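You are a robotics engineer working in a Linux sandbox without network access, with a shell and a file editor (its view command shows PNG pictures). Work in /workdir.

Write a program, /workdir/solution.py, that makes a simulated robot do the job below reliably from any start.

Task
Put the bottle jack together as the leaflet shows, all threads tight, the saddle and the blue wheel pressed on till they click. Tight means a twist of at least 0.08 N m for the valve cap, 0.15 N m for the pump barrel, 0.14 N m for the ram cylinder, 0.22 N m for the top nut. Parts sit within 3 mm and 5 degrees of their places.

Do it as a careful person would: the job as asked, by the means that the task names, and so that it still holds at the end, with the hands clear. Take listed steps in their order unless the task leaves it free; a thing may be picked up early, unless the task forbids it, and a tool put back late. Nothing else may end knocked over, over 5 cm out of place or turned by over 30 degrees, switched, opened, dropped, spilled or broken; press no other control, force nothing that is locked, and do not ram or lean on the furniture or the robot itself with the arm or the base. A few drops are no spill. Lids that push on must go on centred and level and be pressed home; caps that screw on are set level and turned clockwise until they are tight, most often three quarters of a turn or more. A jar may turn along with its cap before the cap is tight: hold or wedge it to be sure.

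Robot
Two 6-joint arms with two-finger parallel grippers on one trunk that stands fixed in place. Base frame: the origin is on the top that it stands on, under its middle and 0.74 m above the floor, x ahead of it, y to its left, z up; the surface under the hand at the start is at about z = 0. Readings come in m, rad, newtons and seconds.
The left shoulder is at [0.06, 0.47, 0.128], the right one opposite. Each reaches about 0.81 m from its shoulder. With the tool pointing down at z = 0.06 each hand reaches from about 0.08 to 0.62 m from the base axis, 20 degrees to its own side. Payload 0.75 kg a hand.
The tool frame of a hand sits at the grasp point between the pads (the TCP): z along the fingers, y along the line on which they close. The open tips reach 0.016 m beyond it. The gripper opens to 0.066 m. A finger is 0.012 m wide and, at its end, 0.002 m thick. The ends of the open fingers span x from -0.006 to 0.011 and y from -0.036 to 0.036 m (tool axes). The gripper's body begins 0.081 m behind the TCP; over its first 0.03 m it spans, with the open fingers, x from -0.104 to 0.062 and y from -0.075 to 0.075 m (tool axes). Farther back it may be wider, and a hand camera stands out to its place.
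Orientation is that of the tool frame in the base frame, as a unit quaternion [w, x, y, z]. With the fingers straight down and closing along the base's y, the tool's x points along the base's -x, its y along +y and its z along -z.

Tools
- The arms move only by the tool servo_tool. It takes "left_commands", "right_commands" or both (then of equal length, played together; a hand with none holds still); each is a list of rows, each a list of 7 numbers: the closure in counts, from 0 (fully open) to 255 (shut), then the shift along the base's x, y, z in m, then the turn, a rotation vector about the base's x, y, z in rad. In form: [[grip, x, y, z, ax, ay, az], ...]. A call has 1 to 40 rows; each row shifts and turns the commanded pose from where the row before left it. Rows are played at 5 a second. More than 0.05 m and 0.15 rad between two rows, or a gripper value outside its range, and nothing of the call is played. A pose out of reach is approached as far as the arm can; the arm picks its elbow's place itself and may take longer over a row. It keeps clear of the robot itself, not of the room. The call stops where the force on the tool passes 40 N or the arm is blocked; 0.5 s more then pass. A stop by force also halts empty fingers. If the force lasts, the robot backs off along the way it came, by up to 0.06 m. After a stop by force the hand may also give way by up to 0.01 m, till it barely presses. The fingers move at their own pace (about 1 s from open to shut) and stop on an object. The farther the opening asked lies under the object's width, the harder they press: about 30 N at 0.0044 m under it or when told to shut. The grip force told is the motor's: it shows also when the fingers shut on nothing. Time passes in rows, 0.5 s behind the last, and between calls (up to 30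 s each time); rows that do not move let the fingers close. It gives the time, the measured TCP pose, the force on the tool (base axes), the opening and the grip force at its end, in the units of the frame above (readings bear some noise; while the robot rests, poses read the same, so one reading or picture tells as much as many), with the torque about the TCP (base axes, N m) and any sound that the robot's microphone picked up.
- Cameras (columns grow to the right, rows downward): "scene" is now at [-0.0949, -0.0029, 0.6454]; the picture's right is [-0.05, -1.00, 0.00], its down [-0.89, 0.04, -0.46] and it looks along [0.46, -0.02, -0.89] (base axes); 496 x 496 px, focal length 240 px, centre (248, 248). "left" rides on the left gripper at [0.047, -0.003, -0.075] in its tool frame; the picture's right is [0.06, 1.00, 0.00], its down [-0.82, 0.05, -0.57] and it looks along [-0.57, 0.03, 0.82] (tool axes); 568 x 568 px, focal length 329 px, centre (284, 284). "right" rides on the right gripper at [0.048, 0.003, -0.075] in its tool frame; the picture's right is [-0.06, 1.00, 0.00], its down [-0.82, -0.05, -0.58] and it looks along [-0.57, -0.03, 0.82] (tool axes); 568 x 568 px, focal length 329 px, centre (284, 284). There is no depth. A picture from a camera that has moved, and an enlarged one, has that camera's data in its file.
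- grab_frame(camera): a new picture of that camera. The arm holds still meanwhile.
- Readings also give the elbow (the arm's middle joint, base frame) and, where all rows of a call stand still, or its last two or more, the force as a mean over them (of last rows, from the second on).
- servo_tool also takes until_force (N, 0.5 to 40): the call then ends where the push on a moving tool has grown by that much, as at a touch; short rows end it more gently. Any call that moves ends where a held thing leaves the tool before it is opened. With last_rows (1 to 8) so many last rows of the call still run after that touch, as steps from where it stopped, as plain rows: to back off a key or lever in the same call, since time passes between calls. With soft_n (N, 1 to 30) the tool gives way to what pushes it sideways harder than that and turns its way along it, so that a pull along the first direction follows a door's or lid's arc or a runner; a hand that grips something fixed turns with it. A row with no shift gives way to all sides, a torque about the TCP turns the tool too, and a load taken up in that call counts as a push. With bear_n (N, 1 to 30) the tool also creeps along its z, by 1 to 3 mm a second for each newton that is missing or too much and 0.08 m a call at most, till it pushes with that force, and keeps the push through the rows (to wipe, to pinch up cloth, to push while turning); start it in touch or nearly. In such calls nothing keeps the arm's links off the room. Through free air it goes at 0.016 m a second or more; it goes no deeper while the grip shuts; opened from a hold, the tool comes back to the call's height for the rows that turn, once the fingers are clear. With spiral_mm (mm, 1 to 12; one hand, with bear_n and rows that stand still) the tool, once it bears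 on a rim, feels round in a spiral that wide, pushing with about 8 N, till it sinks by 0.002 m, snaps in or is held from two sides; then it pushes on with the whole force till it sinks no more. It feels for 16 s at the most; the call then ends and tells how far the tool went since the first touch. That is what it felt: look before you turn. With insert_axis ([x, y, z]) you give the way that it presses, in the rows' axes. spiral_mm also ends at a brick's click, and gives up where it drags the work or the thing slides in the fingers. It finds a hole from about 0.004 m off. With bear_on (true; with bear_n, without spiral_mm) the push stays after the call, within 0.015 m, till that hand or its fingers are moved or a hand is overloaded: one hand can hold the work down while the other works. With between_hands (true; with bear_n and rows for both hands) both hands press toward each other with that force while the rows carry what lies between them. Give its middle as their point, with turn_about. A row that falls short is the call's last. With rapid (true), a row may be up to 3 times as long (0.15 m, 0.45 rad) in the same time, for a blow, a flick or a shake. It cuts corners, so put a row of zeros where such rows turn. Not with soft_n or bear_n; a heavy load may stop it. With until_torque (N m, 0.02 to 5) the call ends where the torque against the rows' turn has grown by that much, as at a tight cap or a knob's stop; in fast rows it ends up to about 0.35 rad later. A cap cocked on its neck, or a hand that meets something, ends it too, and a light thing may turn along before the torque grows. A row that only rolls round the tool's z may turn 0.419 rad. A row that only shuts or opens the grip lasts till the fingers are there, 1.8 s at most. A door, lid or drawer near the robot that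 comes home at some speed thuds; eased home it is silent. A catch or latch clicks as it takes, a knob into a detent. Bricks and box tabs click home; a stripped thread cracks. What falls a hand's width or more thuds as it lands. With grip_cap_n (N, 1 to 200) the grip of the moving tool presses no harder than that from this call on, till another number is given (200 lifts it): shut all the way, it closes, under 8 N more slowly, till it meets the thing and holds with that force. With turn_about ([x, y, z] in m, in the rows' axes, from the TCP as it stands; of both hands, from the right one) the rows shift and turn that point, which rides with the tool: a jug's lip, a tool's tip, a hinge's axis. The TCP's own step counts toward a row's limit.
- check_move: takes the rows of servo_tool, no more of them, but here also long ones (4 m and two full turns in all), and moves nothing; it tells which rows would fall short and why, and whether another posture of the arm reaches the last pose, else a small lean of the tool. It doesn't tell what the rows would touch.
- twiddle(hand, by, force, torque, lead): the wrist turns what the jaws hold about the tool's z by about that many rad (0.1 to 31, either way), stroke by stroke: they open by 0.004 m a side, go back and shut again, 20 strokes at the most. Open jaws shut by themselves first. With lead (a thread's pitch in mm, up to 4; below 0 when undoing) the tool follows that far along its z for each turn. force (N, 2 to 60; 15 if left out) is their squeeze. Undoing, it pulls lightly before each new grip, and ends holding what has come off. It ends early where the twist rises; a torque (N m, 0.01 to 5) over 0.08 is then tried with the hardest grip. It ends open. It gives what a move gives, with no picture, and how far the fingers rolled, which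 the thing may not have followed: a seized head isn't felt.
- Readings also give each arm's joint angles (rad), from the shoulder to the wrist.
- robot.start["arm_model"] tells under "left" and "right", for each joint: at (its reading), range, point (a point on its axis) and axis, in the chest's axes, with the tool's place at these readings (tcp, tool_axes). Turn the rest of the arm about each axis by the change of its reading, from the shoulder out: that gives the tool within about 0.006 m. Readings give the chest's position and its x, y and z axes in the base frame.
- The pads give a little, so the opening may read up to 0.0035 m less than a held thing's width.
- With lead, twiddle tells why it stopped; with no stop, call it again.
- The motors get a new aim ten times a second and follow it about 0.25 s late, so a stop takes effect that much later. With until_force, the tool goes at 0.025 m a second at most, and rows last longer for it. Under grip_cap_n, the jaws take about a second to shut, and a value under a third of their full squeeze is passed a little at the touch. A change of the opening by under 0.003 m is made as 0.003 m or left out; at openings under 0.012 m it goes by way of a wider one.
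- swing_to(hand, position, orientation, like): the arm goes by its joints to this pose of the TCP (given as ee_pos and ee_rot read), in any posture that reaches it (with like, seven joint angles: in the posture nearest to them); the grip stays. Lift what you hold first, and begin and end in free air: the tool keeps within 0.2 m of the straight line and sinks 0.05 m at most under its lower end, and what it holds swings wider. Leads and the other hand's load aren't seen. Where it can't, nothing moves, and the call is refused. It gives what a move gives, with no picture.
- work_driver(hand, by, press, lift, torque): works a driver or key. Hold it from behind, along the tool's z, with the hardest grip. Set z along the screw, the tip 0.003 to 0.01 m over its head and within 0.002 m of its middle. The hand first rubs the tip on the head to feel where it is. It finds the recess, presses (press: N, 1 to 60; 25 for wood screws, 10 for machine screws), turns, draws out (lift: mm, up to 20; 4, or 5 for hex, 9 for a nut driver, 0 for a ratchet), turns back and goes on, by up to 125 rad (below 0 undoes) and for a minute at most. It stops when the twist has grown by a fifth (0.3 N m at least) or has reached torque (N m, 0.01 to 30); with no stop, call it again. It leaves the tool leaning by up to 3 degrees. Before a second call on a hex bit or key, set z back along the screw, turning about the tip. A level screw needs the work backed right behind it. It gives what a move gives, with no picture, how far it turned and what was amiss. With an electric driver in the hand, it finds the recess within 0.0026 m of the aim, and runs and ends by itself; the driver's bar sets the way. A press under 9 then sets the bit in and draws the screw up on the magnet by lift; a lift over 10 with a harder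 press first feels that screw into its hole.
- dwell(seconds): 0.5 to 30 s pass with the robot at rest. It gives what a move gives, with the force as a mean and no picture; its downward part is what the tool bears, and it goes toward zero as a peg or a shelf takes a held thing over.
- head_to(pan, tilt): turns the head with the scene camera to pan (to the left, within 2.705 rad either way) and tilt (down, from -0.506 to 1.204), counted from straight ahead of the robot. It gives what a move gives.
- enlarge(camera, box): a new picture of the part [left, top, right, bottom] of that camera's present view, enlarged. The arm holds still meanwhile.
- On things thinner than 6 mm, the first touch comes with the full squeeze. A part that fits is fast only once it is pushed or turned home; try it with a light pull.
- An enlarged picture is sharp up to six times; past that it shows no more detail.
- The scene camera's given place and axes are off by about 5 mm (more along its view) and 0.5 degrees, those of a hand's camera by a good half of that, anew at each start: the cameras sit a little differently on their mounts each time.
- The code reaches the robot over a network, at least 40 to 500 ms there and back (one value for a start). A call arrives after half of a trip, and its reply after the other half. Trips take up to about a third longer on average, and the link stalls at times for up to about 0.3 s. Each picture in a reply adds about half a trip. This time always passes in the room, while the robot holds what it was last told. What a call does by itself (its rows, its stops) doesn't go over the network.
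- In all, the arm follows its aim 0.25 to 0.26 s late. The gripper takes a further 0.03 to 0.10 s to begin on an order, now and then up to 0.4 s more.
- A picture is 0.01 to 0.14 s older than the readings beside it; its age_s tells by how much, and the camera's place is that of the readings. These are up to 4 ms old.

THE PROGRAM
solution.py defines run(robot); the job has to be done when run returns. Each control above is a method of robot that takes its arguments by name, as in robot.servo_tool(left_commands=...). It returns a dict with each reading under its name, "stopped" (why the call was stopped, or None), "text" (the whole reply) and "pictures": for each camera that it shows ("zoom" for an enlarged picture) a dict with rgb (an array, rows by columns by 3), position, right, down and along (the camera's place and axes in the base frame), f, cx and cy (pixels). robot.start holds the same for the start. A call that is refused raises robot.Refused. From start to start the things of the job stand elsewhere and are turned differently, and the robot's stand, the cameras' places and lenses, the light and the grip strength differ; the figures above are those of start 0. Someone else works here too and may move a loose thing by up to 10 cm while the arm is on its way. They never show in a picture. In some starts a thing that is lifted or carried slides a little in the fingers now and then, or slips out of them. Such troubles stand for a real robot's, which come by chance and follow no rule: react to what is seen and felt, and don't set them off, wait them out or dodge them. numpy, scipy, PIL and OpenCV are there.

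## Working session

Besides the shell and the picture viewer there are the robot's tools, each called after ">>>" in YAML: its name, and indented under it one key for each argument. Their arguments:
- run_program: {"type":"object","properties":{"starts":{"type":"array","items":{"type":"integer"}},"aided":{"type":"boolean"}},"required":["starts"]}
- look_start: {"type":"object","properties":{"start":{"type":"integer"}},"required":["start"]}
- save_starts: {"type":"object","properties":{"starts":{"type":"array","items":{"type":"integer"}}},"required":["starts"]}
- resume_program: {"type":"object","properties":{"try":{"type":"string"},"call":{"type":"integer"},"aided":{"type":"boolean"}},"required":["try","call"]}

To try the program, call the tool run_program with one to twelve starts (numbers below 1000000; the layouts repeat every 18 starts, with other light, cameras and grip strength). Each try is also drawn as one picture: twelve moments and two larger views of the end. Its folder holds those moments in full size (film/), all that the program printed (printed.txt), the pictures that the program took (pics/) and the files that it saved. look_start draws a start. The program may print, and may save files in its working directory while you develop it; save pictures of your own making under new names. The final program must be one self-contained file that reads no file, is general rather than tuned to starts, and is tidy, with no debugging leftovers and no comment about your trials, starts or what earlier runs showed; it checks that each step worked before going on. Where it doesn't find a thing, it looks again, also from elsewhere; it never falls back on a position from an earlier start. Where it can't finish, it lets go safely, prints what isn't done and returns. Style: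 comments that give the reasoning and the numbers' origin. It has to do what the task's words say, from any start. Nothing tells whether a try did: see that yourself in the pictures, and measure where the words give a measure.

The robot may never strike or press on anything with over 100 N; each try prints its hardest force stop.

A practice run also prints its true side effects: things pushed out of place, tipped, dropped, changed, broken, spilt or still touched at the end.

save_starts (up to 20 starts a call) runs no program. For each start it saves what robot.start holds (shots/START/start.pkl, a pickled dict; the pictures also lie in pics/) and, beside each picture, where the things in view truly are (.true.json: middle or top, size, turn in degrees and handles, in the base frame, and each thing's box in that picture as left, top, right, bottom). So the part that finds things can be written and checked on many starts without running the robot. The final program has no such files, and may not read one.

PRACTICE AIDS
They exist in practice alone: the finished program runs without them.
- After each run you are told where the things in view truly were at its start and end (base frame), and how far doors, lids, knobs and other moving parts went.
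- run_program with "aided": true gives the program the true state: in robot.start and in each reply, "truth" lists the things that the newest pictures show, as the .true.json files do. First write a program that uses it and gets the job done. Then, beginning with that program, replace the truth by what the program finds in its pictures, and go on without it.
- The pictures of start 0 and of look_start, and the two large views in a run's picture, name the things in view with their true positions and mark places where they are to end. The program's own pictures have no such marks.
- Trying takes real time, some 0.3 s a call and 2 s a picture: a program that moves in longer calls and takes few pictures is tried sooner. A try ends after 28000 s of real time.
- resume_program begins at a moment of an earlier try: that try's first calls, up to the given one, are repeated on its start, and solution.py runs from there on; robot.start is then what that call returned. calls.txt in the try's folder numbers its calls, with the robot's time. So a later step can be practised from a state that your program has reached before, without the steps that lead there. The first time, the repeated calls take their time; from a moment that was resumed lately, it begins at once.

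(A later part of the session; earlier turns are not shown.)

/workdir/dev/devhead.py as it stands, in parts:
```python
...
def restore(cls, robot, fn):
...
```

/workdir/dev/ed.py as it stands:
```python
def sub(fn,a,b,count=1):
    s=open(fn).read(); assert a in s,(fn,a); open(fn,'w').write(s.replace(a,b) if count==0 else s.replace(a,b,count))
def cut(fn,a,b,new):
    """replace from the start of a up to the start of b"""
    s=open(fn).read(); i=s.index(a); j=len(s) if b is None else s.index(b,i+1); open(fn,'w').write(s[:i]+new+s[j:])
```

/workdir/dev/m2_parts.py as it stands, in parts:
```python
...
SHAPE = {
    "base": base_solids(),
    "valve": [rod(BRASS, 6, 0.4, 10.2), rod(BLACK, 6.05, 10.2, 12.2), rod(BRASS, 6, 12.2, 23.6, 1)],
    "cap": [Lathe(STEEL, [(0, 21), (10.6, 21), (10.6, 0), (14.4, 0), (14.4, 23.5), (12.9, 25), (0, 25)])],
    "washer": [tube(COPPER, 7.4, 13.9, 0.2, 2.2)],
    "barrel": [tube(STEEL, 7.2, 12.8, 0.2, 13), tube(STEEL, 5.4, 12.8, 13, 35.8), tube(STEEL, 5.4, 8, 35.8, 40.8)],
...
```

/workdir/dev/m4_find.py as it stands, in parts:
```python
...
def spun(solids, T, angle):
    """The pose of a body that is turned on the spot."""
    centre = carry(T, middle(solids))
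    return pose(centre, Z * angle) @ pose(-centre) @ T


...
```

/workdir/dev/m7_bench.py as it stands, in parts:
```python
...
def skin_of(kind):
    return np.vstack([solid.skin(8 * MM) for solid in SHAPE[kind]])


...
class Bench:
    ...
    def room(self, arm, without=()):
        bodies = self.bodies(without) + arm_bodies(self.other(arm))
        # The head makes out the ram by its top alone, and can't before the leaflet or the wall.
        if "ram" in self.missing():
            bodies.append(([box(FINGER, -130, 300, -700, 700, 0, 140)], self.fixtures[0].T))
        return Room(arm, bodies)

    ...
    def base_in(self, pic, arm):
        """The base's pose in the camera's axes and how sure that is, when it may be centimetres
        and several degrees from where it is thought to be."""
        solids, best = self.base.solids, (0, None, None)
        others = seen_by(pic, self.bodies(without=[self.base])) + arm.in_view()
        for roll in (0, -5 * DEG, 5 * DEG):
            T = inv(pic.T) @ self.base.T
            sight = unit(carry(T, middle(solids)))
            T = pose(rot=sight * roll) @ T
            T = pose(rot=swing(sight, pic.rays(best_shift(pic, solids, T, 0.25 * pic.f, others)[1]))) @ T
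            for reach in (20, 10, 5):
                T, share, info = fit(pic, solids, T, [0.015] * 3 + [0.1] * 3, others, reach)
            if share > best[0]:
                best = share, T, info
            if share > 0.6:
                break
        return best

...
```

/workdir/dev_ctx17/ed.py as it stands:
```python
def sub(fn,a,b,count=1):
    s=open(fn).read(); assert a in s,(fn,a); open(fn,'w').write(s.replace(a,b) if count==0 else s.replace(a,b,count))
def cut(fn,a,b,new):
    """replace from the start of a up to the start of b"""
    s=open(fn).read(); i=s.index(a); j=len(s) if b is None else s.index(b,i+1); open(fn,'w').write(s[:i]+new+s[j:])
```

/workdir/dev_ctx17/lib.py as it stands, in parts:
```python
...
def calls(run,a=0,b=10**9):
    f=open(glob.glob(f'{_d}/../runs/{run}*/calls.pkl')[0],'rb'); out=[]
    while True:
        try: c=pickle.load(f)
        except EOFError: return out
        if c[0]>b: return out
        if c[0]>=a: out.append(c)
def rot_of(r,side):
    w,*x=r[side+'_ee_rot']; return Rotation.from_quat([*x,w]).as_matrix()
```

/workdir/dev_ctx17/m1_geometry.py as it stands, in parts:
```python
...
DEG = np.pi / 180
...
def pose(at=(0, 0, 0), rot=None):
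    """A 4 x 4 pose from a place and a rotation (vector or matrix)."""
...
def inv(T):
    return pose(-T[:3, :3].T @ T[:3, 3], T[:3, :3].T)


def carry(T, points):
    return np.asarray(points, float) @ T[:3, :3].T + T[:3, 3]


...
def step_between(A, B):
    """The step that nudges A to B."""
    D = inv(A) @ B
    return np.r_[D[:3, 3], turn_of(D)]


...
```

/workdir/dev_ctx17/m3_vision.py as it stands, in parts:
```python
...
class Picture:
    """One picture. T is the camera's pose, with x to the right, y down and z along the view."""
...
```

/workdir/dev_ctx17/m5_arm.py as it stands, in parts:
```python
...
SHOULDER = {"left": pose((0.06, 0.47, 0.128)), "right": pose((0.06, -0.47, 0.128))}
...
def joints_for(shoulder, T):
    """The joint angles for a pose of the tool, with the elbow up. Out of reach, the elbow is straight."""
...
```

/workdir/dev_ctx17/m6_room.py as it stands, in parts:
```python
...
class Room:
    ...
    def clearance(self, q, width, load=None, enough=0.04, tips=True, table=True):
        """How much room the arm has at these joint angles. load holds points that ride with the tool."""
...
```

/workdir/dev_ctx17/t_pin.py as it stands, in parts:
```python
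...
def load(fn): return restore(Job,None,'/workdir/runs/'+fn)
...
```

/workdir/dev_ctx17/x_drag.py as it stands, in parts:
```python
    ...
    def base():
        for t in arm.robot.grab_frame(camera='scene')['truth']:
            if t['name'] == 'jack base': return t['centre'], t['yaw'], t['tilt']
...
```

```bash
cd /workdir/dev; for d in ../runs/057_*; do echo "== ${d: -3}"; grep -a "RESULT\|plan lever\|refind lever\|seated handle\|landed" $d/log.txt | sed 's/to \[.*roll=/ roll /' | cut -c1-72 | paste -sd'|' | cut -c1-900; done; grep -a -B14 "TROUBLE the base is not" ../runs/057_start151/log.txt | cut -c1-130
```

```text
== 144
[80] RESULT stock [] -0.096 2|[141] RESULT plan 1 1.572|[145] refind lever 0.967 [ 4.1 -1.5  0. ] 0.111|[151] RESULT trouble the fingers did not close on the lever|[167] RESULT plan 1 1.623|[171] refind lever 0.975 [ 3.66 -1.9  -0.  ] 0.136|[189] RESULT plan 0 1.629|[192] refind lever 0.798 [-1.06 -0.4  -0.  ] 0.793|[605] plan lever 1.623 right tilts [29, 60]  roll 1.5707963267948966)|[608] refind lever 0.929 [ 0.01 -0.02  0.  ] 0.009|[627] plan lever 2.029 left tilts [60, 30]  roll 0)|[631] refind lever 0.903 [-0.26  2.24 -0.  ] -0.198|[816] seated handle 0.678 0.866 [ 4.08 -0.35  0.51] 3.601
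== 149
[64] RESULT stock [] -0.088 2|[100] RESULT plan 1 None|[100] RESULT plan 0 None|[491] plan lever 1.661 right tilts [15, 15]  roll 0)|[495] refind lever 0.947 [5.76 2.25 0.  ] 1.362|[495] plan lever 2.850 right tilts [15, 15]  roll 0)|[498] refind lever 0.936 [0.37 0.06 0.  ] 0.037|[721] seated handle 0.495 0.856 [3.44 1.77 2.51] 4.208
== 151
[78] RESULT stock [] -0.144 2|[141] RESULT plan 1 None|[141] RESULT plan 0 None|[621] plan lever 0.742 left tilts [15, 15]  roll 0)|[625] refind lever 0.950 [-2.6  -0.75  0.  ] -0.275|[790] seated handle 0.822 0.850 [ 3.98  0.4  -0.17] 3.447
== 154
[55] RESULT stock [] -0.048 2|[55] RESULT plan 1 None|[55] RESULT plan 0 None|[581] plan lever 1.989 left tilts [30, 30]  roll 0)|[584] refind lever 0.926 [-1.2  -2.43  0.  ] -0.496|[798] seated handle 0.756 0.839 [4.1  0.32 0.47] 3.760
== 157
[55] RESULT stock [] -0.040 2|[128] RESULT plan 1 None|[128] RESULT plan 0 None|[561] plan lever 0.842 right tilts [15, 15]  roll 0)|[565] refind lever 0.847 [ 1.28 -1.49  0.  ] -0.346|[589] plan lever 0.630 left tilts [0, 0]  roll 0)|[593] refind lever 0.846 [ 1.44 -1.63  0.  ] -0.711|[739] seated handle 0.608 0.805 [ 4.06 -0.19  0.04] 3.939
== 160
[58] RESULT stock [] -0.036 2|[112] RESULT plan 1 1.572|[116] refind lever 0.965 [ 1.43 -0.29  0.  ] 0.202|[137] RESULT plan 0 1.624|[140] refind lever 0.403 [13.49 -2.04 -0.  ] 0.680|[143] refind lever 0.823 [ 0.19 -2.43 -0.  ] 1.054|[558] plan lever 0.422 right tilts [0, 0]  roll 0)|[562] refind lever 0.813 [-0.3  -1.81  0.  ] 0.922|[565] refind lever 0.935 [-1.51  0.58  0.  ] -0.750|[574] plan lever 1.609 right tilts [30, 60]  roll 1.5707963267948966)|[577] refind lever 0.913 [1.05 0.7  0.  ] 0.287|[580] refind lever 0.943 [-0.38 -0.57  0.  ] 0.194|[613] plan lever 2.023 right tilts [29, 60]  roll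 1.5707963267948966)|[616] refind lever 0.930 [0.11 0.46 0.  ] -0.034|[636] plan lever 1.597 right tilts [60, 30]  roll 0)|[639] refind lever 0.835 [-0.2   2.25 -0.  ] 0.410|[880] seated handle 0.850 0.865 [ 4.08 -0.22  0.44] 3.321
[174] other way 0.754
[174] refind barrel 0.903 [-0.51 -0.02  0.  ] 0.200
[181] at hold [ 0.02 -0.3   0.45 -2.59  1.    0.77]
[182] gripped 24.300 22.900 [ 0.01 -0.58  0.45 -2.9  -0.6  -1.24]
[189] load barrel False 24.300 (np.float64(0.4), array([ 0.74, -0.12,  0.64, -0.06,  0.02,  0.1 ])) (np.float64(0.42), array([ 0.6
[195] put left -0.7 side [-0.66 -1.41  0.  ] tilt [ 0.2   0.45 -0.23] F [-0.14  0.75  0.56] w 24.3 
[196] let go [242.44 147.15  38.06] [-0.01  2.48  1.71]
[199] plan barrel 1.144 left tilts [0, 0] to [252.08 -35.    20.3 ] cam [-1. -0.] hold Hold(station=32, lean=0.0, aside=0, cant=0,
[202] other way 0.573
[202] refind barrel 0.749 [ 0.59  0.24 -0.  ] 6.672
[210] at hold [ 0.49 -0.33 -0.31  0.4   2.06 -1.54]
[211] gripped 24.600 23.700 [ 0.71 -0.29 -0.41  0.41  2.06 -1.54]
[217] load barrel False 24.600 (np.float64(0.34), array([ 0.75,  0.  ,  0.57, -0.06, -0.07, -0.  ])) (np.float64(0.33), array([ 0.
[217] base 0.167 [ 0.92  1.26  0.08 -0.02  0.03 -1.43]
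[217] TROUBLE the base is not where it was
[217] saved trouble217 wall 553 cpu 185 clock 458
[227] refresh True []
[227] stock []
[230] measure base 0.212 [-0.5  -3.54  0.39  0.32  1.18 -6.49]
[233] load barrel True 24.300 (np.float64(0.33), array([ 0.16, -0.05,  0.02, -0.04,  0.02, -0.  ])) (np.float64(0.34), array([ 0.9
[233] base 0.160 [-0.47  1.28  0.08 -0.02 -0.01 -1.6 ]
[233] TROUBLE the base is not where it was
```

```bash
cd /workdir/dev; export OMP_NUM_THREADS=1; awk -F'[][]' '$2>=233 && $2<=275' ../runs/057_start151/log.txt | grep -av "saved\|advance\|trim" | cut -c1-110; echo; awk -F'[][]' '($2>=145 && $2<=151) || ($2>=186 && $2<=192) || ($2>=605 && $2<=680)' ../runs/057_start144/log.txt | grep -av "saved\|advance\|trim\|at hold\| base " | sed 's/np.float64//g; s/cam .*hold//' | cut -c1-135; python3 v.py 057_start151 217base,233base 400
```

```text
[233] load barrel True 24.300 (np.float64(0.33), array([ 0.16, -0.05,  0.02, -0.04,  0.02, -0.  ])) (np.float6
[233] base 0.160 [-0.47  1.28  0.08 -0.02 -0.01 -1.6 ]
[233] TROUBLE the base is not where it was
[243] refresh True []
[243] stock []
[246] load barrel True 24.300 (np.float64(0.31), array([-0.14, -0.09,  0.3 ,  0.09, -0.12,  0.  ])) (np.float6
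[250] put left 0.2 side [ 0.9  -0.29  0.  ] tilt [-0.09 -0.41 -0.15] F [ 1.73 -2.86 -0.79] w 24.3 
[251] let go [252.04 147.8   42.98] [ 1.47 -2.32  0.51]
[257] measure base 0.682 [  2.58   8.38  -0.2   -0.32  -0.48 -17.13]
[257] plan barrel 1.961 left tilts [0, 0] to [244.31 -42.45  20.3 ] cam [-1.  0.] hold Hold(station=32, lean=0
[260] other way 0.577
[260] refind barrel 0.729 [ 0.2  -1.03 -0.  ] -0.807
[267] at hold [-0.37 -0.59 -0.29  2.03 -1.42  1.27]
[268] gripped 24.300 23.500 [-0.28 -0.54 -0.19  2.04 -1.42  1.28]
[274] load barrel False 24.300 (np.float64(0.37), array([ 1.11, -0.11,  0.55,  0.07, -0.01, -0.  ])) (np.float
[274] base 0.676 [-0.78  0.18 -0.14 -0.07  0.08 -0.16]

[145] other way 0.797
[145] refind lever 0.967 [ 4.1 -1.5  0. ] 0.111
[151] gripped 0.000 22.100 [ 0.42  1.03  0.2  -7.13  3.87 -4.48]
[151] RESULT trouble the fingers did not close on the lever
[186] let go [ 100.12 -266.21   58.51] [-0.3   0.37  1.48]
[189] RESULT plan 0 1.629
[192] refind lever 0.798 [-1.06 -0.4  -0.  ] 0.793
[605] stock []
[605] plan lever 1.623 right tilts [29, 60] to [ 100. -150.    0.]  Hold(station=52, lean=-1.0471975511965976, aside=0, cant=0, rise=0,
[608] other way 0.864
[608] refind lever 0.929 [ 0.01 -0.02  0.  ] 0.009
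[612] gripped 17.400 28.600 [-0.26 -0.42  0.46  0.67 -3.96 -1.05]
[615] travel right True 1 46
[618] load lever False 17.400 ((0.46), array([ 0.13,  0.36, -0.07, -0.03, -0.02,  0.15])) ((0.52), array([ 0.18,  0.37,  0.37,  0.03, -
[623] put left 1.8 side [0.25 1.21 0.  ] tilt [ 0.07 -0.22 -0.89] F [-0.42 -0.92 -1.69] w 17.4 
[624] let go [ 106.04 -153.59   59.77] [ 0.55 -0.8  -0.07]
[627] plan lever 2.029 left tilts [60, 30] to [159.57  44.24  93.  ]  Hold(station=52, lean=-1.0471975511965976, aside=0, cant=0, rise=
[631] refind lever 0.903 [-0.26  2.24 -0.  ] -0.198
[641] gripped 15.500 28.200 [ 0.14  0.82 -0.22 -0.78 -1.59  6.98]
[644] travel left True 1 69
[647] load lever False 15.500 ((0.56), array([ 0.04, -0.52,  0.66,  0.11, -0.05, -0.36])) ((0.55), array([ 0.45, -0.5 ,  0.9 , -0.01, -
[653] load lever False 15.500 ((0.56), array([ 0.13,  0.03, -0.01, -0.02, -0.07,  0.03])) ((0.53), array([ 0.49,  0.05,  0.16, -0.09, -
[654] lower left 30.4 side [-0.7   1.56  0.  ] tilt [-0.58  0.02  0.22] F [-0.6 -0.2  0.5] w 15.5 
[655] lower left 27.6 side [-0.61  0.43  0.  ] tilt [-0.59  0.02  0.23] F [-0.1  0.5  1.2] w 15.5 
[656] lower left 26.9 side [ 0.42 -0.53  0.  ] tilt [-0.86  0.63  0.09] F [-0.5  0.8  0.4] w 15.5 
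[657] lower left 23.5 side [-0.51 -0.63  0.  ] tilt [-0.93  0.39  0.05] F [ 0.7 -0.1  1.1] w 15.5 
[659] load lever False 15.500 ((0.55), array([ 0.03,  0.03,  0.01, -0.06, -0.07,  0.05])) ((0.53), array([ 0.41,  0.03,  0.14, -0.14, -
[660] lower left 18.4 side [-0.15  1.6   0.  ] tilt [-0.5  -0.19  0.23] F [0.2 0.9 0.7] w 15.5 
[661] wriggle 2.200 left 15.4 side [0.35 0.77 0.  ] tilt [-0.69 -0.11  0.08] F [ 0.   1.6 -1.4] w 15.5 
[662] wriggle 2.200 left 12.5 side [-0.43  0.36  0.  ] tilt [-0.66 -0.23  0.25] F [-0.1  1.3 -0.3] w 15.5 
[663] bear left 8.1 side [ 0.61 -0.58  0.  ] tilt [-0.94 -0.1  -0.44] F [0.2  0.82 0.99] w 15.5 
[664] bear left 4.3 side [ 0.36 -0.64  0.  ] tilt [-1.01 -0.08 -0.19] F [0.36 0.61 1.53] w 15.5 
[665] bear left 0.5 side [ 0.65 -0.89  0.  ] tilt [-1.02 -0.08 -0.17] F [ 0.16 -0.04  1.56] w 15.5 
[666] bear left -1.4 side [ 0.67 -0.73 -0.  ] tilt [-0.99  0.03 -0.16] F [0.   0.34 2.25] w 15.5 
[667] bear left -1.2 side [ 0.7  -0.74 -0.  ] tilt [-0.96  0.14 -0.15] F [-0.2   1.76  3.83] w 15.5 
[674] home 0 left 1.6 side [-0.37 -0.5   0.26] tilt [ 0.01 -0.18  0.05] F [-3.22  6.31  1.18] w 15.5 
[675] let go [112.16  77.62 100.04] [-0.16  0.38 -0.03]
[680] seated lever 0.786 0.786 [ 0.39  0.24 -0.55] 1.450
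[680] plan pin 0.210 right tilts [0, 0] to [ 100.  -178.     9.8]  Hold(station=46, lean=-1.5707963267948966, aside=0, cant=0, rise=0, 
```

View /tmp/a.png

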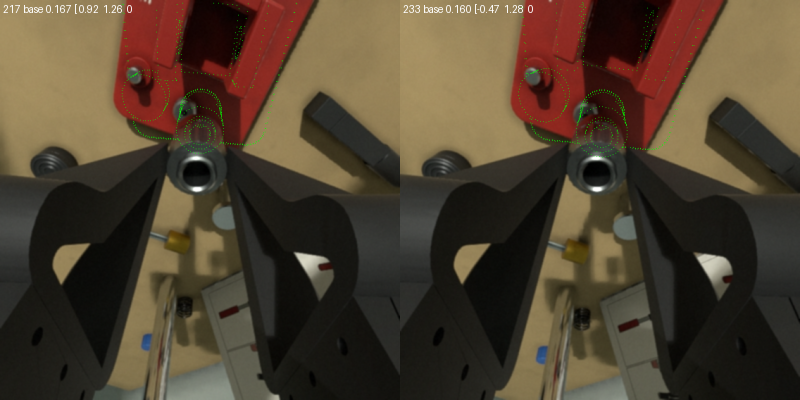

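```bash
cd /workdir/dev; export OMP_NUM_THREADS=1; grep -a "slide \|dragged\|measure base" ../runs/057_start151/log.txt | cut -c1-130 | head; grep -a -h "dragged" ../runs/05[67]_*/log.txt | awk '{printf "%s/%s ", $3, $NF}'; echo; awk -F'[][]' '$2>=640 && $2<=760' ../runs/057_start154/log.txt | grep -av "saved\|advance\|at hold\| base \|lower\|wriggle" | sed 's/np.float64//g; s/cam .*hold//' | cut -c1-125 | grep -a -A22 "plan pin" | head -60
```

```text
[78] slide right 0.180 [-0.03 -0.  ] 45.000 ['valve']
[129] dragged 0.134 [ 7.59 -4.86 -4.42 -2.67 -3.04 -1.43]
[131] dragged 0.145 [-1.37  0.94  0.23  0.23  2.48 -4.23]
[141] measure base 0.341 [ 2.91 15.44 -0.62  6.53  0.75 -8.37]
[230] measure base 0.212 [-0.5  -3.54  0.39  0.32  1.18 -6.49]
[257] measure base 0.682 [  2.58   8.38  -0.2   -0.32  -0.48 -17.13]
0.545/0.57] 0.547/0.57] 0.561/0.08] 0.566/0.11] 0.565/] 0.563/0.61] 0.453/0.49] 0.550/0.52] 0.535/0.03] 0.527/0.07] 0.162/0.88] 0.167/0.62] 0.378/-1.33] 0.393/0.06] 0.552/0.64] 0.548/0.56] 0.604/0.19] 0.602/0.38] 0.438/6.62] 0.221/-4.66] 0.598/0.44] 0.603/] 0.134/-1.43] 0.145/-4.23] 0.171/-3.47] 0.174/5.87] 0.521/8.06] 0.503/3.95] 0.294/6.81] 0.165/-0.39] 
```

```bash
cd /workdir/dev; export OMP_NUM_THREADS=1; cat > /tmp/e.py <<'E'
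from ed import *
f='m7_bench.py'
sub(f,'''        and several degrees from where it is thought to be."""''','''        and several degrees from where it is thought to be, or has been turned on the table."""''')
sub(f,'''        for roll in (0, -5 * DEG, 5 * DEG):
            T = inv(pic.T) @ self.base.T
''','''        for roll, yaw in np.array([(0, 0), (-5, 0), (5, 0), *((0, side * yaw) for yaw in (10, 17, 24, 31) for side in (-1, 1))]) * DEG:
            T = inv(pic.T) @ spun(SHAPE["base"], self.base.T, yaw)
''')
E
python3 - < /tmp/e.py; ls ../runs/057_start151/pics | grep png | sort -n | sed -n 25,50p | tr '\n' ' '; sed -n '/    def look/,/^    def [a-km-z]/p' m5*.py; grep -a -B32 "TROUBLE the pin does" ../runs/057_start154/log.txt | grep -av "at hold\|advance" | sed 's/np.float64//g; s/cam .*hold//' | cut -c1-150
```

```text
072_right.png 077_left.png 080_left.png 084_left.png 087_left.png 091_left.png 094_left.png 100_right.png 105_left.png 118_left.png 133_right.png 157_right.png 159_right.png 170_left.png 174_left.png 177_left.png 193_left.png 207_left.png 223_left.png 236_left.png 252_left.png 255_scene.png 256_zoom.png 257_zoom.png 258_zoom.png 259_zoom.png     def look(self):
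        """A picture from the hand's camera, with the camera's true pose. The joints creep on after a
        move and a picture is older than its readings, so the arm first comes to rest."""
        self.play([STILL] * 2)
        pic = Picture(self.robot.grab_frame(camera=self.side)["pictures"][self.side])
        self.read = pic.read = joints_for(SHOULDER[self.side], pic.T @ inv(self.told_mount))
        pic.T = self.T @ self.mount
        return pic

    def in_view(self, load=True):
[618] bear left 5.4 side [-0.52  0.11  0.  ] tilt [0.78 0.25 0.68] F [ 1.56 -1.46  1.39] w 15.5 
[619] bear left 1.4 side [-0.46  0.06  0.  ] tilt [0.75 0.26 0.58] F [ 1.72 -1.65  0.97] w 15.5 
[620] bear left -0.5 side [-0.79 -0.18  0.  ] tilt [0.68 0.23 0.71] F [ 2.15 -1.5   2.24] w 15.5 
[621] bear left -0.6 side [-0.69 -0.08  0.  ] tilt [0.68 0.24 0.71] F [ 3.2  -2.07  3.71] w 15.5 
[627] home 0 left 0.3 side [ 0.45 -0.7   0.1 ] tilt [-0.91  0.51 -0.33] F [ 7.99 -1.51  1.7 ] w 15.5 
[628] let go [344.32 122.81 100.55] [ 3.19 -2.09  0.94]
[633] base 0.535 [ 0.11  1.07 -0.7  -0.02 -0.03  0.41]
[633] seated lever 0.758 0.758 [ 0.13 -0.08  1.14] 0.976
[633] saved 16 wall 965 cpu 130 clock 1048
[633] plan pin 1.006 right tilts [30, 30] to [293.91 114.9   93.  ]  Hold(station=46, lean=-1.0471975511965976, aside=0, cant=0, rise=0, roll=0)
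[637] refind pin 0.895 [-3.11 -3.33  0.  ] -1.001
[645] gripped 18.400 28.300 [-1.06  0.81  0.54 -3.72 -7.74  0.76]
[651] load pin False 18.400 ((0.5), array([ 0.07, -0.06, -0.17,  0.01,  0.01, -0.02])) ((0.4), array([-1.21, -0.08,  1.58,  0.08, -0.21, -0.15]))
[651] base 0.593 [ 0.06  0.13 -0.27  0.2   0.06 -0.25]
[656] load pin False 18.400 ((0.49), array([ 0.07,  0.01, -0.09,  0.03,  0.01, -0.06])) ((0.48), array([ 0.16,  0.05, -0.26,  0.06,  0.05, -0.1 ]))
[656] base 0.583 [-0.22 -0.09 -0.1   0.03 -0.04  0.1 ]
[659] trim left 35.6 side [0.7  0.46 0.79] tilt [-0.22 -0.02  0.  ] F [-2.  -5.1 -1.1] w 18.4 
[660] trim left 35.6 side [0.7  0.46 0.79] tilt [-0.22 -0.02  0.  ] F [-3.  -3.3 -0.1] w 18.4 
[661] trim left 35.5 side [0.75 0.49 0.79] tilt [-0.22 -0.02  0.  ] F [-2.73 -3.81 -1.09] w 18.4 
[662] trim left 35.6 side [0.63 0.41 0.79] tilt [-0.22 -0.02  0.  ] F [-6.4 -7.4 -1.5] w 18.4 
[664] bear left 32.0 side [ 1.21  0.79 -0.11] tilt [ 0.1  -0.22 -0.62] F [ -7.27 -13.87  -0.65] w 18.5 
[665] spiral left -11.2 side [ 5.94  3.85 -0.73] tilt [-1.51 -1.06  2.44] F [ -3.52 -12.69  -0.13] w 18.5 the right tool went since the first touch: [
[666] bear left -11.3 side [ 5.99  3.88 -0.65] tilt [-1.1  -1.5   2.04] F [ -6.35 -13.28  -1.39] w 18.5 
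[666] TROUBLE the pin does not go in
```

```bash
cd /workdir/dev; export OMP_NUM_THREADS=1; cat > /tmp/t.py <<'E'
from lib import *
import json
job=restore(Job,None,'/workdir/runs/057_start151/state_trouble217.pkl')
for name in ['157_right','159_right','170_left']:
    fn='../runs/057_start151/pics/'+name; j=json.load(open(fn+'.json')); j['rgb']=cv2.imread(fn+'.png')[:,:,::-1].copy()
    pic=Picture(j); arm=job.arms[name[4:]]; arm.load=None; arm.width=.03
    arm.read=joints_for(SHOULDER[arm.side], pic.T @ inv(arm.told_mount)); pic.T=arm.T@arm.mount
    t0=time.time(); s,T,_=job.base_in(pic,arm); print(name,round(s,2),step_between(job.base.T,pic.T@T)*([1e3]*3+[1/DEG]*3),round(time.time()-t0,1))
E
python3 - < /tmp/t.py; cat m1*.py | grep -n '#\|"""' | cut -c1-170; sed -n 1,59p m2*.py | grep -n '#\|"""' | cut -c1-170
```

```text
157_right 0.59 [  2.18   8.2   -0.25  -0.01   0.25 -17.67] 1.7
159_right 0.6 [  2.02   8.22  -0.24   0.02   0.24 -17.56] 1.6
170_left 0.65 [  2.49   8.42   0.37  -0.34  -0.08 -17.18] 0.7
16:# ---------------------------------------------------------------- rigid motions
19:    """The rotation matrix of a rotation vector."""
24:    """The rotation vector of a rotation matrix."""
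29:    """A 4 x 4 pose from a place and a rotation (vector or matrix)."""
46:    """The pose moved along the axes that it is given in."""
51:    """The pose moved by step[:3] and turned by step[3:], in its own axes."""
56:    """The step that nudges A to B."""
62:    """The matrix that turns a small step of a body into the step of a frame fixed in it."""
73:    """The smallest rotation that takes direction a to direction b."""
79:    """The pose that share of the way from A to B, on a straight line."""
91:# ---------------------------------------------------------------- solids
93:EDGE_STEP = 1.5 * MM   # spacing of the points that stand for an edge
102:    """A turned solid. Its outline is a list of (radius, height) in mm that runs
103:    outward along the underside, up the outside and inward along the top."""
129:        """Its circles, and the lines along which sight from the eye grazes its walls."""
144:        """How far each ray goes till it meets the solid, and the normal there."""
165:        """How far points are from the cylinder that holds the solid."""
172:        """Points all over that cylinder's wall."""
180:    """A convex solid between two polygons with as many corners each (mm)."""
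215:        """How far points are from the solid, at least."""
219:        """Points all over its walls."""
238:    """A rectangle with round corners."""
245:    """What rays from the origin meet first among bodies, a list of (solids, pose):
246:    the distance, the body's number (-1 for none), the stuff and the normal."""
3:# ---------------------------------------------------------------- the parts
4:# All sizes are in mm, measured in enlarged camera pictures. A round part has its own z along its
5:# axis, pointing away from the place that it goes into, and its origin in the end that goes first.
13:FORK = 14.4   # half the outer width of the fork
27:    """A hole, drawn as a dark disc."""
52:    """A hole of no sure colour."""
```

```bash
cd /workdir/dev; cat m5*.py; awk -F'[][]' '$2>=1955 && $2<=1975' ../runs/056_start168/log.txt | sed 's/np.float64//g' | cut -c1-230 | tail -12
```

```text
# ---------------------------------------------------------------- the arms
# Lengths and ranges are those of robot.start["arm_model"]. Angles about a link's own length count
# the same way round for both arms here; the left arm reads them with the other sign.

SHOULDER = {"left": pose((0.06, 0.47, 0.128)), "right": pose((0.06, -0.47, 0.128))}
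UPPER_ARM, FOREARM, HAND = np.array([0.06, 0, 0.3]), 0.3, 0.1997
CRANK = np.arctan2(UPPER_ARM[0], UPPER_ARM[2])
# The ranges less what the joints may be misread by. Elbow and wrist also stay clear of being
# straight, where a small step of the tool would take a large one of the joints.
LOWEST = np.array([-2.9, -1.7, CRANK + 0.4, -2.9, 0.3, -2.9])
HIGHEST = np.array([2.9, 1.12, 2.9, 2.9, 2.08, 2.9])
DOWN = turn(Y * np.pi)   # the tool's axes when it points straight down


def links(shoulder, q):
    """The elbow, the wrist and the tool's pose at these joint angles."""
    upper = shoulder[:3, :3] @ turn(Z * q[0]) @ turn(Y * q[1])
    lower = upper @ turn(Y * q[2])
    tool = lower @ turn(Z * q[3]) @ turn(Y * q[4]) @ turn(Z * q[5])
    elbow = shoulder[:3, 3] + upper @ UPPER_ARM
    wrist = elbow + lower[:, 2] * FOREARM
    return elbow, wrist, pose(wrist + tool[:, 2] * HAND, tool)


def tool_at(shoulder, q):
    return links(shoulder, q)[2]


def joints_for(shoulder, T):
    """The joint angles for a pose of the tool, with the elbow up. Out of reach, the elbow is straight."""
    T = inv(shoulder) @ T
    x, y, z = T[:3, 3] - T[:3, 2] * HAND
    upper = np.linalg.norm(UPPER_ARM)
    bend = np.arccos(np.clip((x * x + y * y + z * z - upper ** 2 - FOREARM ** 2) / (2 * upper * FOREARM), -1, 1))
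    lift = np.arctan2(np.hypot(x, y), z) - np.arctan2(FOREARM * np.sin(bend), upper + FOREARM * np.cos(bend))
    waist = np.arctan2(y, x)
    R = (turn(Z * waist) @ turn(Y * (lift + bend))).T @ T[:3, :3]
    return np.array([waist, lift - CRANK, bend + CRANK, np.arctan2(R[1, 2], R[0, 2]),
                     np.arccos(np.clip(R[2, 2], -1, 1)), np.arctan2(R[2, 1], -R[2, 0])])


def leeway(q):
    """How far the joints are from their bounds; negative beyond them."""
    return min(np.min(q - LOWEST), np.min(HIGHEST - q))


def row_between(A, B):
    return np.r_[B[:3, 3] - A[:3, 3], turn_of(B[:3, :3] @ A[:3, :3].T)]


OPEN = 66 * MM
STILL = np.zeros(6)
# By how much its aim must lead a joint before it slides, from small steps to and fro.
STICTION = np.array([3.5, 12, 9, 2.5, 4.5, 2.5]) * 1e-3
HANG = 1.2 * DEG   # by how much the hand hangs under a fresh aim, as the joints give


class Trouble(Exception):
    """A step went otherwise than it should."""


class Arm:
    """One arm. Its joints are misread by constant offsets, and both it and its camera are mounted a little
    otherwise than told; once that is known, q and T are its true angles and the tool's true pose."""

    def __init__(self, robot, side):
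        self.robot, self.side = robot, side
        self.shoulder, self.offsets = SHOULDER[side], np.zeros(6)
        self.closure = 0
        self.load = None          # the thing in the fingers, and its pose in the tool's axes
        self.hold = None          # how it was taken
        self.jolted = False       # whether it has since been tilted or has met something
        self.push = 0             # the force that the hand was last told to bear down with
        self.clicks = 0
        self.mishaps = []         # the tool's poses at which the present step has gone wrong
        self.note(robot.start)
        self.aim_afresh()
        self.told_mount = inv(self.T) @ Picture(robot.start["pictures"][side]).T
        self.mount = self.told_mount

    def note(self, reply):
        w, *xyz = reply[self.side + "_ee_rot"]
        self.read = joints_for(SHOULDER[self.side], pose(reply[self.side + "_ee_pos"], Rotation.from_quat([*xyz, w]).as_matrix()))
        self.clock, self.width, self.squeeze = reply["clock"], reply[self.side + "_width"], reply[self.side + "_grasp_force"]
        self.force = np.array(reply.get(self.side + "_mean force", reply[self.side + "_force"]))
        self.twist = reply[self.side + "_moment"] @ self.T[:3, 2]  # DEV
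        self.clicks += any(sound in reply.get("text", "") for sound in ("snap", "click"))
        return reply

    @property
    def q(self):
        return self.read + self.offsets

    @property
    def T(self):
        return tool_at(self.shoulder, self.q)

    def joints(self, T):
        return joints_for(self.shoulder, T)

    def aim_afresh(self):
        """At the start and after a stop, the robot aims at where its hand is."""
        self.lead = np.zeros(6)   # how far each joint's aim is from where it would rest without friction
        self.aimed = turn(-HANG * turn(Z * self.read[0]) @ Y) @ tool_at(SHOULDER[self.side], self.read)[:3, :3]

    @property
    def slant(self):
        """The turn from the tool's axes as they are read to those that the rows have added up to."""
        return self.aimed @ tool_at(SHOULDER[self.side], self.read)[:3, :3].T

    def aim_for(self, q):
        """The pose to aim at for these true angles, but for a steady shift. The slant comes
        from the joints' give, so it must stay in the arm's plane when the hand rolls."""
        T, waist = tool_at(SHOULDER[self.side], q - self.offsets), turn(Z * (q - self.q)[0])
        return pose(T[:3, 3], waist @ self.slant @ waist.T @ T[:3, :3])

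    def look(self):
        """A picture from the hand's camera, with the camera's true pose. The joints creep on after a
        move and a picture is older than its readings, so the arm first comes to rest."""
        self.play([STILL] * 2)
        pic = Picture(self.robot.grab_frame(camera=self.side)["pictures"][self.side])
        self.read = pic.read = joints_for(SHOULDER[self.side], pic.T @ inv(self.told_mount))
        pic.T = self.T @ self.mount
        return pic

    def in_view(self, load=True):
        """The fingers and what they hold, as bodies in the camera's axes."""
        bodies = [(finger_solids(round(self.width / MM)), inv(self.mount))]
        if load and self.load:
            bodies.append((SHAPE[self.load[0].kind], inv(self.mount) @ self.load[1]))
        return bodies

    def has_lost(self, kind, told):
        """Whether the load is gone. The robot also tells so of a seal that has only rolled over between the fingers."""
        return self.width < 0.3 * HOLDS[kind][0] * MM or told and not (kind == "seal" and self.squeeze > 2)

    def play(self, steps, **options):
        """Play rows of shifts and turns, in as many calls as it takes."""
        rows = [[int(self.closure), *map(float, step)] for step in steps]
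        for first in range(0, len(rows), 40):
            try:
                reply = self.note(self.robot.servo_tool(**{self.side + "_commands": rows[first:first + 40]}, **options))
            except self.robot.Refused as refusal:
                raise Trouble("the robot refused a move (%s)" % refusal) from refusal
            for row in rows[first:first + 40]:
                self.aimed = turn(row[4:]) @ self.aimed
            if reply["stopped"] or np.linalg.norm(turn_of(self.slant)) > 12 * DEG:
                self.aim_afresh()
            if self.load and self.has_lost(self.load[0].kind, "left the tool" in (reply["stopped"] or "")):
                (thing, held), self.load = self.load, None
                thing.T = self.T @ held
                raise Trouble("the %s slipped out of the fingers" % thing.kind)
            if reply["stopped"]:
                if "spiral_mm" in options or "until_torque" in options or "left the tool" in reply["stopped"]:
                    break
                raise Trouble("the %s arm was %s" % (self.side, reply["stopped"]))
        return reply

    def follow(self, way, speed=0.03, **options):
        """Go by a list of joint angles, starting and ending gently. speed is in m a row; the tool
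        turns by 4 rad for each m of that, which keeps under the 0.15 rad that a row may have. A nearly
        straight elbow goes slowly, as its friction reads as a large force then."""
        way = np.array([self.q, *way])
        fine = np.vstack([np.linspace(a, b, int(np.abs(b - a).max() / 0.02) + 1, endpoint=False)
                          for a, b in zip(way, way[1:])] + [way[-1]])
        poses = [self.aim_for(q) for q in fine]
        steps = np.array([row_between(a, b) for a, b in zip(poses, poses[1:])])
        elbow = np.abs(np.diff(fine[:, 2])) * 0.35 / np.maximum(fine[1:, 2] - CRANK, 0.4) ** 2
        lengths = [np.linalg.norm(steps[:, :3], axis=1), np.linalg.norm(steps[:, 3:], axis=1) / 4, elbow]
        done = np.r_[0, np.cumsum(np.max(lengths, axis=0) + 1e-9)]
        count = int(done[-1] / speed) + 1
        pace = np.convolve(np.ones(count), np.ones(min(count, 3)))
        marks = np.r_[0, np.cumsum(pace)] / pace.sum() * done[-1]
        stops = np.array([np.interp(marks, done, joint) for joint in fine.T]).T
        poses = [self.aim_for(q) for q in stops]
        steps = [row_between(a, b) for a, b in zip(poses, poses[1:])]
        reply = self.play(steps, **options)
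        for change in () if reply["stopped"] else np.diff(stops, axis=0):
            self.lead = np.clip(self.lead + change, -STICTION, STICTION)
        return reply

    def line_to(self, T, speed=0.015):
        """Take the tool straight to a pose."""
        start = self.T
        count = int(max(np.linalg.norm((T - start)[:3, 3]) / 0.005, np.linalg.norm(turn_of(inv(start) @ T)) / 0.1)) + 1
        return self.follow([self.joints(between(start, T, k / count)) for k in range(count + 1)], speed)

    def shift_aim(self, change, **options):
        """Shift the joints' aims by these angles."""
        row = row_between(self.aim_for(self.q), self.aim_for(self.q + change))
        count = int(max(np.linalg.norm(row[:3]) / 0.015, np.linalg.norm(row[3:]) / 0.08)) + 1
        return self.play([row / count] * count, **options)

    def step_to(self, T, **options):
        """One short step to a pose, aiming each joint that is to move ahead by its stiction.
        Gives by how much the joints fell short, beyond that."""
        change, before = self.joints(T) - self.q, self.read
        lead = 0.8 * STICTION * np.clip(change / 0.004, -1, 1)
        self.shift_aim(change + lead - self.lead, **options)
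        lead += change - (self.read - before)
        self.lead = np.clip(lead, -STICTION, STICTION)
        return lead - self.lead

    def settle_at(self, T, within=1.0 * MM, point=(0, 0, 0.015), tries=6):
        """Step toward a pose until a point that rides with the tool is where it should be. A force
        beyond what friction shows means that the hand has come down on something; it then eases off."""
        wound, force = np.zeros(6), max(6, self.force[2])
        for _ in range(tries):
            if self.off(T, point) < within:
                break
            wound += self.step_to(T)
            if self.force[2] > force + 12:
                log("landed", self.force, (self.T - T)[:3, 3] * 1e3)
                self.shift_aim(-wound)
                break
        return self.off(T, point) < within

    def off(self, T, point):
        """How far the tool is from a pose; a degree counts like a millimetre."""
        return max(np.linalg.norm(carry(self.T, point) - carry(T, point)),
                   np.linalg.norm(turn_of(inv(T) @ self.T)) * MM / DEG)

    def mishaps_at(self, tool, within):
        """How often the present step has gone wrong near that pose of the tool."""
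        return sum(np.linalg.norm(row_between(T, tool) * [1, 1, 1, 0.12, 0.12, 0.12]) < within for T in self.mishaps)

    def open_to(self, width):
        """Set the opening for the rows to come."""
        self.closure = round(255 * np.clip(1 - width / OPEN, 0, 1))

    def grip(self, width, **options):
        self.open_to(width)
        return self.play([STILL], **options)
[1955] wriggle 2.200 left 14.3 side [-0.01  0.49  0.  ] tilt [ 0.03 -2.95  0.39] F [-1.1  2.   5.2] w 17.4 
[1956] bear left 14.3 side [-0.01  0.49  0.  ] tilt [ 0.03 -2.95  0.39] F [-0.77  1.94  3.09] w 17.4 
[1956] TROUBLE the lever does not go in
[1956] saved trouble1956 wall 3894 cpu 304 clock 3162
[1960] travel left True 1 45
[1969] refresh True []
[1969] stock []
[1969] travel left True 1 46
[1972] load lever True 17.400 ((0.06), array([ 0.01,  0.28, -0.17,  0.07, -0.03, -0.37])) ((0.46), array([  1.38,  -0.08,  -2.47,  -0.47, -19.48,   0.9 ]))
[1974] TROUBLE the left arm was stopped in row 1 (left hand): the force on the tool passed its limit at 40 N (the readings are from after the stop); the commanded pose is now the measured one
[1974] saved trouble1974 wall 3919 cpu 306 clock 3182
```

```bash
cd /workdir/dev; export OMP_NUM_THREADS=1; cat > /tmp/t.py <<'E'
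from lib import *
job=restore(Job,None,'/workdir/runs/056_start168/state_trouble1974.pkl'); arm=job.arms['left']; room=job.room(arm)
for c in calls('056_start168',1970,1974):
    r=c[-1] if isinstance(c[-1],dict) else c[3]
    if 'left_ee_pos' not in r: continue
    arm.read=joints_for(SHOULDER['left'],pose(r['left_ee_pos'],rot_of(r,'left')))
    low=carry(arm.T@arm.load[1],skin_of('lever'))[:,2].min()
    print(c[0],c[1],len(c[2].get('left_commands',[])),arm.T[:3,3]*1e3,arm.q,r['left_force'],'clear %.1f low %.1f'%(room.clearance(arm.q,.017)*1e3,low*1e3), np.sum(c[2]['left_commands'],axis=0)[1:]*1e3)
print(arm.hold)
E
python3 - < /tmp/t.py; grep -a -B12 "TROUBLE the .* arm was" ../runs/056_start163/log.txt | cut -c1-150
```

```text
1970 servo_tool 12 [209.85 296.19  61.48] [-0.86 -0.25  2.44 -0.    0.95 -0.08] [-0.3, -0.5, 1.4] clear 40.0 low 27.4 [ -47.85 -174.59 -235.09   26.72   59.67 -766.56]
1971 servo_tool 2 [209.65 295.98  60.78] [-0.86 -0.25  2.44 -0.    0.95 -0.08] [0.2, 0.6, 2.0] clear 40.0 low 26.7 [0. 0. 0. 0. 0. 0.]
1973 servo_tool 10 [210.27 288.13  25.85] [-0.86  0.08  2.26 -0.03  1.13 -0.05] [-9.3, 10.9, 15.5] clear -5.8 low 13.6 [  1.22  -5.85 -40.08 249.89 259.99  -3.62]
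1974 servo_tool 1 [213.6  286.53  24.6 ] [-0.85  0.09  2.25 -0.03  1.12 -0.05] [0.0, 0.1, 2.1] clear -6.3 low 11.9 [  1.54   2.69 -13.5   14.44  13.56   1.66]
Hold(station=52, lean=np.float64(1.923136775174524), aside=0, cant=0, rise=0, roll=0)
[1901] press [2.14 0.42 2.03] [-0.2  7.  15.9]
[1902] press [2.14 0.32 2.03] [-1.3  9.  18.6]
[1903] press [2.14 0.32 2.03] [ 0.7  7.5 18.8]
[1904] press [2.14 0.34 2.  ] [-1.  11.9 20.3]
[1905] press [2.14 0.32 2.02] [ 0.  12.4 21.8]
[1906] press [2.14 0.12 2.02] [ 2.5  9.9 26.9]
[1907] press [ 2.23 -0.2   2.05] [ 2.3 10.3 28.5]
[1908] press [ 2.22 -0.2   2.05] [ 1.1 12.  28.2]
[1909] press [ 2.23 -0.2   2.05] [ 0.5 14.6 27.6]
[1910] press [ 1.93 -0.21  1.87] [ 2.4 12.6 32. ]
[1911] press [ 1.94 -0.32  1.87] [-0.7 17.8 27.7]
[1912] press [ 1.93 -0.42  1.86] [ 2.  16.3 31.1]
[1913] TROUBLE the left arm was stopped in row 1 (left hand): the force on the tool passed its limit at 40 N (the readings are from after the stop); t
```

```bash
cd /workdir/dev; export OMP_NUM_THREADS=1; awk -F'[][]' '$2>=1868 && $2<=1985' ../runs/056_start163/log.txt | grep -av "advance\|saved\|trim" | sed 's/np.float64//g' | cut -c1-140 | awk '/press \[/{n++; if(n%4!=0) next} {print}'; cat > /tmp/t.py <<'E'
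from lib import *
for c in calls('056_start163',1868,1990):
    r=c[-1] if isinstance(c[-1],dict) else c[3]
    if 'heard' in r.get('text',''): print(c[0],[l for l in r['text'].split('\n') if 'heard' in l])
E
python3 - < /tmp/t.py
```

```text
[1871] load wheel False 23.800 ((0.33), array([-0.23, -0.06, -0.13,  0.01, -0.01, -0.  ])) ((0.33), array([-0.28, -0.07, -0.12,  0.04, -0.02
[1871] base 0.629 [ 0.16  0.07 -0.3  -0.06  0.21 -0.1 ]
[1876] bear left 2.1 side [0.49 0.58 0.  ] tilt [ 0.32  0.07 -0.12] F [1.57 2.93 7.68] w 23.8 
[1877] bear left 2.2 side [0.39 0.48 0.  ] tilt [ 0.32  0.07 -0.12] F [0.71 1.72 6.04] w 23.8 
[1878] press 12 left 0.0 side [0. 0.] rot 0 F [ 2.51  3.96 12.89] w 23.8 
[1879] press 19 left 0.0 side [0. 0.] rot 0 F [ 1.58  0.86 19.55] w 23.8 
[1881] let go [220.44  36.82  44.92] [-3.25 -7.71 -0.17]
[1884] reach over wheel 0.213 left [ 0.25 -0.93]
[1889] base 0.551 [-0.24  0.08 -0.23  0.03  0.05  0.03]
[1897] press [1.16 0.52 2.53] [ 1.7 -0.2  9.2]
[1901] press [2.14 0.42 2.03] [-0.2  7.  15.9]
[1905] press [2.14 0.32 2.02] [ 0.  12.4 21.8]
[1909] press [ 2.23 -0.2   2.05] [ 0.5 14.6 27.6]
[1913] TROUBLE the left arm was stopped in row 1 (left hand): the force on the tool passed its limit at 40 N (the readings are from after th
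[1913] let go [223.67  36.46  57.81] [ 0.9 -1.1  3.6]
[1925] refresh True []
[1925] stock []
[1928] measure base 0.659 [-0.59  0.29 -0.19 -0.13  0.24 -0.11]
[1932] base 0.559 [ 0.6  -0.04 -0.49  0.08  0.04  0.21]
[1932] seated wheel 0.706 0.706 [-0.35  0.15  2.45] 0.268
[1932] reach over wheel 0.233 left [-0.25  0.93]
[1936] base 0.498 [-0.67  0.03 -0.32  0.13 -0.05 -0.02]
[1941] press [-0.24  0.54  3.03] [ 2.3 -3.2  7.2]
[1945] press [1.36 0.53 2.15] [ 0.2  3.9 15.5]
[1949] press [1.55 0.25 2.12] [-2.1 11.2 20.8]
[1953] press [ 1.72 -0.56  2.21] [ 1.5 10.3 31.2]
[1956] tips 2.261 0
[1956] TROUBLE the wheel does not click
[1957] let go [228.78  37.86  56.14] [ 3.08 -3.26 10.19]
[1969] refresh True []
[1969] stock []
[1972] measure base 0.652 [ 0.05 -0.09 -0.16 -0.19  0.21 -0.16]
[1976] base 0.565 [ 0.35  0.35 -0.51 -0.01 -0.08 -0.15]
[1976] seated wheel 0.794 0.794 [-0.37  0.08  1.62] 0.391
[1976] reach over wheel 0.309 left [-0.84  0.48]
[1980] base 0.501 [-0.19  0.18 -0.33  0.14 -0.03  0.11]
```

```bash
cd /workdir/dev; export OMP_NUM_THREADS=1; awk -F'[][]' '$2>=1980 && $2<=2012' ../runs/056_start163/log.txt | grep -av "advance\|trim" | sed 's/np.float64//g' | cut -c1-110; cat > /tmp/t.py <<'E'
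from lib import *
for d in sorted(glob.glob('../runs/056_*')):
  run=os.path.basename(d); out=[]
  for c in calls(run):
    r=c[-1] if isinstance(c[-1],dict) else c[3]
    t=r.get('text','')
    if 'snap' in t or 'click' in t:
        side='left' if 'left_commands' in c[2] else 'right'
        out.append((c[0],c[2].get('bear_n'),side[0],r[side+'_force'],[l for l in t.split('\n') if 'snap' in l or 'click' in l][0][:40]))
  print(run[-3:],out)
E
python3 - < /tmp/t.py; grep -a -h "seated wheel\|seated saddle\| tips " ../runs/056_*/log.txt | cut -c1-70 | paste - - | cut -c1-150
```

```text
[1980] base 0.501 [-0.19  0.18 -0.33  0.14 -0.03  0.11]
[1988] press [-0.36 -0.63  5.99] [ 1.2 -0.8  2.3]
[1989] press [-0.77 -0.22  4.48] [0.1 1.2 1.4]
[1990] press [-0.78 -0.18  3.24] [-1.5  3.5  5.2]
[1991] press [-0.7  -0.38  2.83] [-3.9  7.4  8.9]
[1992] press [-0.6  -0.48  2.83] [-1.1  6.3 15. ]
[1993] press [-0.39 -0.5   2.75] [-2.2  5.2 16.3]
[1994] press [-0.31 -0.81  2.76] [-2.4  7.1 20.2]
[1995] press [-0.22 -0.84  2.79] [-3.1  7.2 17.2]
[1996] press [-0.01 -0.64  2.49] [-4.4  9.7 17.5]
[1997] press [-0.1  -0.33  1.68] [-3.2 10.3 20.3]
[1999] tips 1.676 1
[1999] let go [222.31  43.03  56.1 ] [-0.3  1.7  7.4]
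[2004] base 0.517 [-0.2  -0.04 -0.41  0.11 -0.03 -0.14]
[2004] seated wheel 0.754 0.754 [-0.01 -0.02 -0.12] 0.029
[2004] saved 12 wall 3671 cpu 256 clock 3457
[2004] plan saddle 0.188 right tilts [0, 0] to [190.12 -46.57 154.5 ] cam [-0.26  0.97] hold Hold(station=10.5
[2008] refind saddle 0.908 [ 0.07 -0.59  0.  ] -0.758
163 []
164 []
165 []
166 []
168 []
170 []
171 []
173 []
174 []
176 []
177 []
179 []
[1932] seated wheel 0.706 0.706 [-0.35  0.15  2.45] 0.268	[1956] tips 2.261 0
[1976] seated wheel 0.794 0.794 [-0.37  0.08  1.62] 0.391	[1999] tips 1.676 1
[2004] seated wheel 0.754 0.754 [-0.01 -0.02 -0.12] 0.029	[2083] tips -2.200 1
[2088] seated saddle 0.687 0.687 [0.19 0.21 1.41] 0.228	[1513] tips 1.782 1
[1518] seated wheel 0.839 0.839 [-0.1  -0.    0.83] 0.156	[1561] seated saddle 0.752 0.752 [0.   0.06 1.15] 0.094
[1732] seated wheel 0.791 0.791 [0.01 0.04 0.75] 0.227	[1776] seated saddle 0.617 0.617 [0.28 0.27 1.7 ] 0.430
[1431] tips 1.203 1	[1436] seated wheel 0.809 0.809 [-0.1   0.06  0.5 ] 0.370
[1475] seated saddle 0.732 0.732 [0.37 0.85 0.97] 0.313	[1505] seated wheel 0.706 0.706 [-0.38  0.    0.71] 0.078
[1549] seated saddle 0.590 0.590 [-0.36  0.55  0.39] 0.625	[1366] tips 1.776 0
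[1371] seated wheel 0.187 0.187 [ 0.04 -0.04 -0.03] 0.058	[1374] seated wheel 0.831 0.831 [-0.19  0.13  2.11] 0.003
[1431] tips -0.782 1	[1436] seated saddle 0.641 0.641 [ 0.13 -0.57  1.83] 0.188
[1643] tips 2.069 1	[1648] seated wheel 0.768 0.768 [-0.13 -0.07  0.96] 0.176
[1723] tips 0.438 1	[1728] seated saddle 0.739 0.739 [-0.    0.07  1.13] 0.161
[1525] seated wheel 0.790 0.790 [0.01 0.07 0.72] 0.119	[1605] tips -1.157 1
[1610] seated saddle 0.597 0.597 [-0.38 -0.01  0.94] 0.419	[1430] seated wheel 0.736 0.736 [0.01 0.17 1.4 ] 0.139
[1506] tips -1.360 1	[1511] seated saddle 0.728 0.728 [ 0.43 -0.08  0.8 ] 0.634
[1645] tips 2.407 1	[1650] seated wheel 0.869 0.869 [-0.09  0.13 -0.02] 0.173
[1691] seated saddle 0.760 0.760 [-0.15  0.12  1.39] 0.139	[1846] seated wheel 0.708 0.708 [-0.26  0.03  0.74] 0.368
[1911] tips -0.277 1	[1916] seated saddle 0.599 0.599 [-0.05 -0.26  1.33] 0.471
[1394] seated wheel 0.809 0.809 [-0.02  0.07  0.64] 0.136	[1437] seated saddle 0.613 0.613 [-0.09  0.13  0.63] 0.405
```

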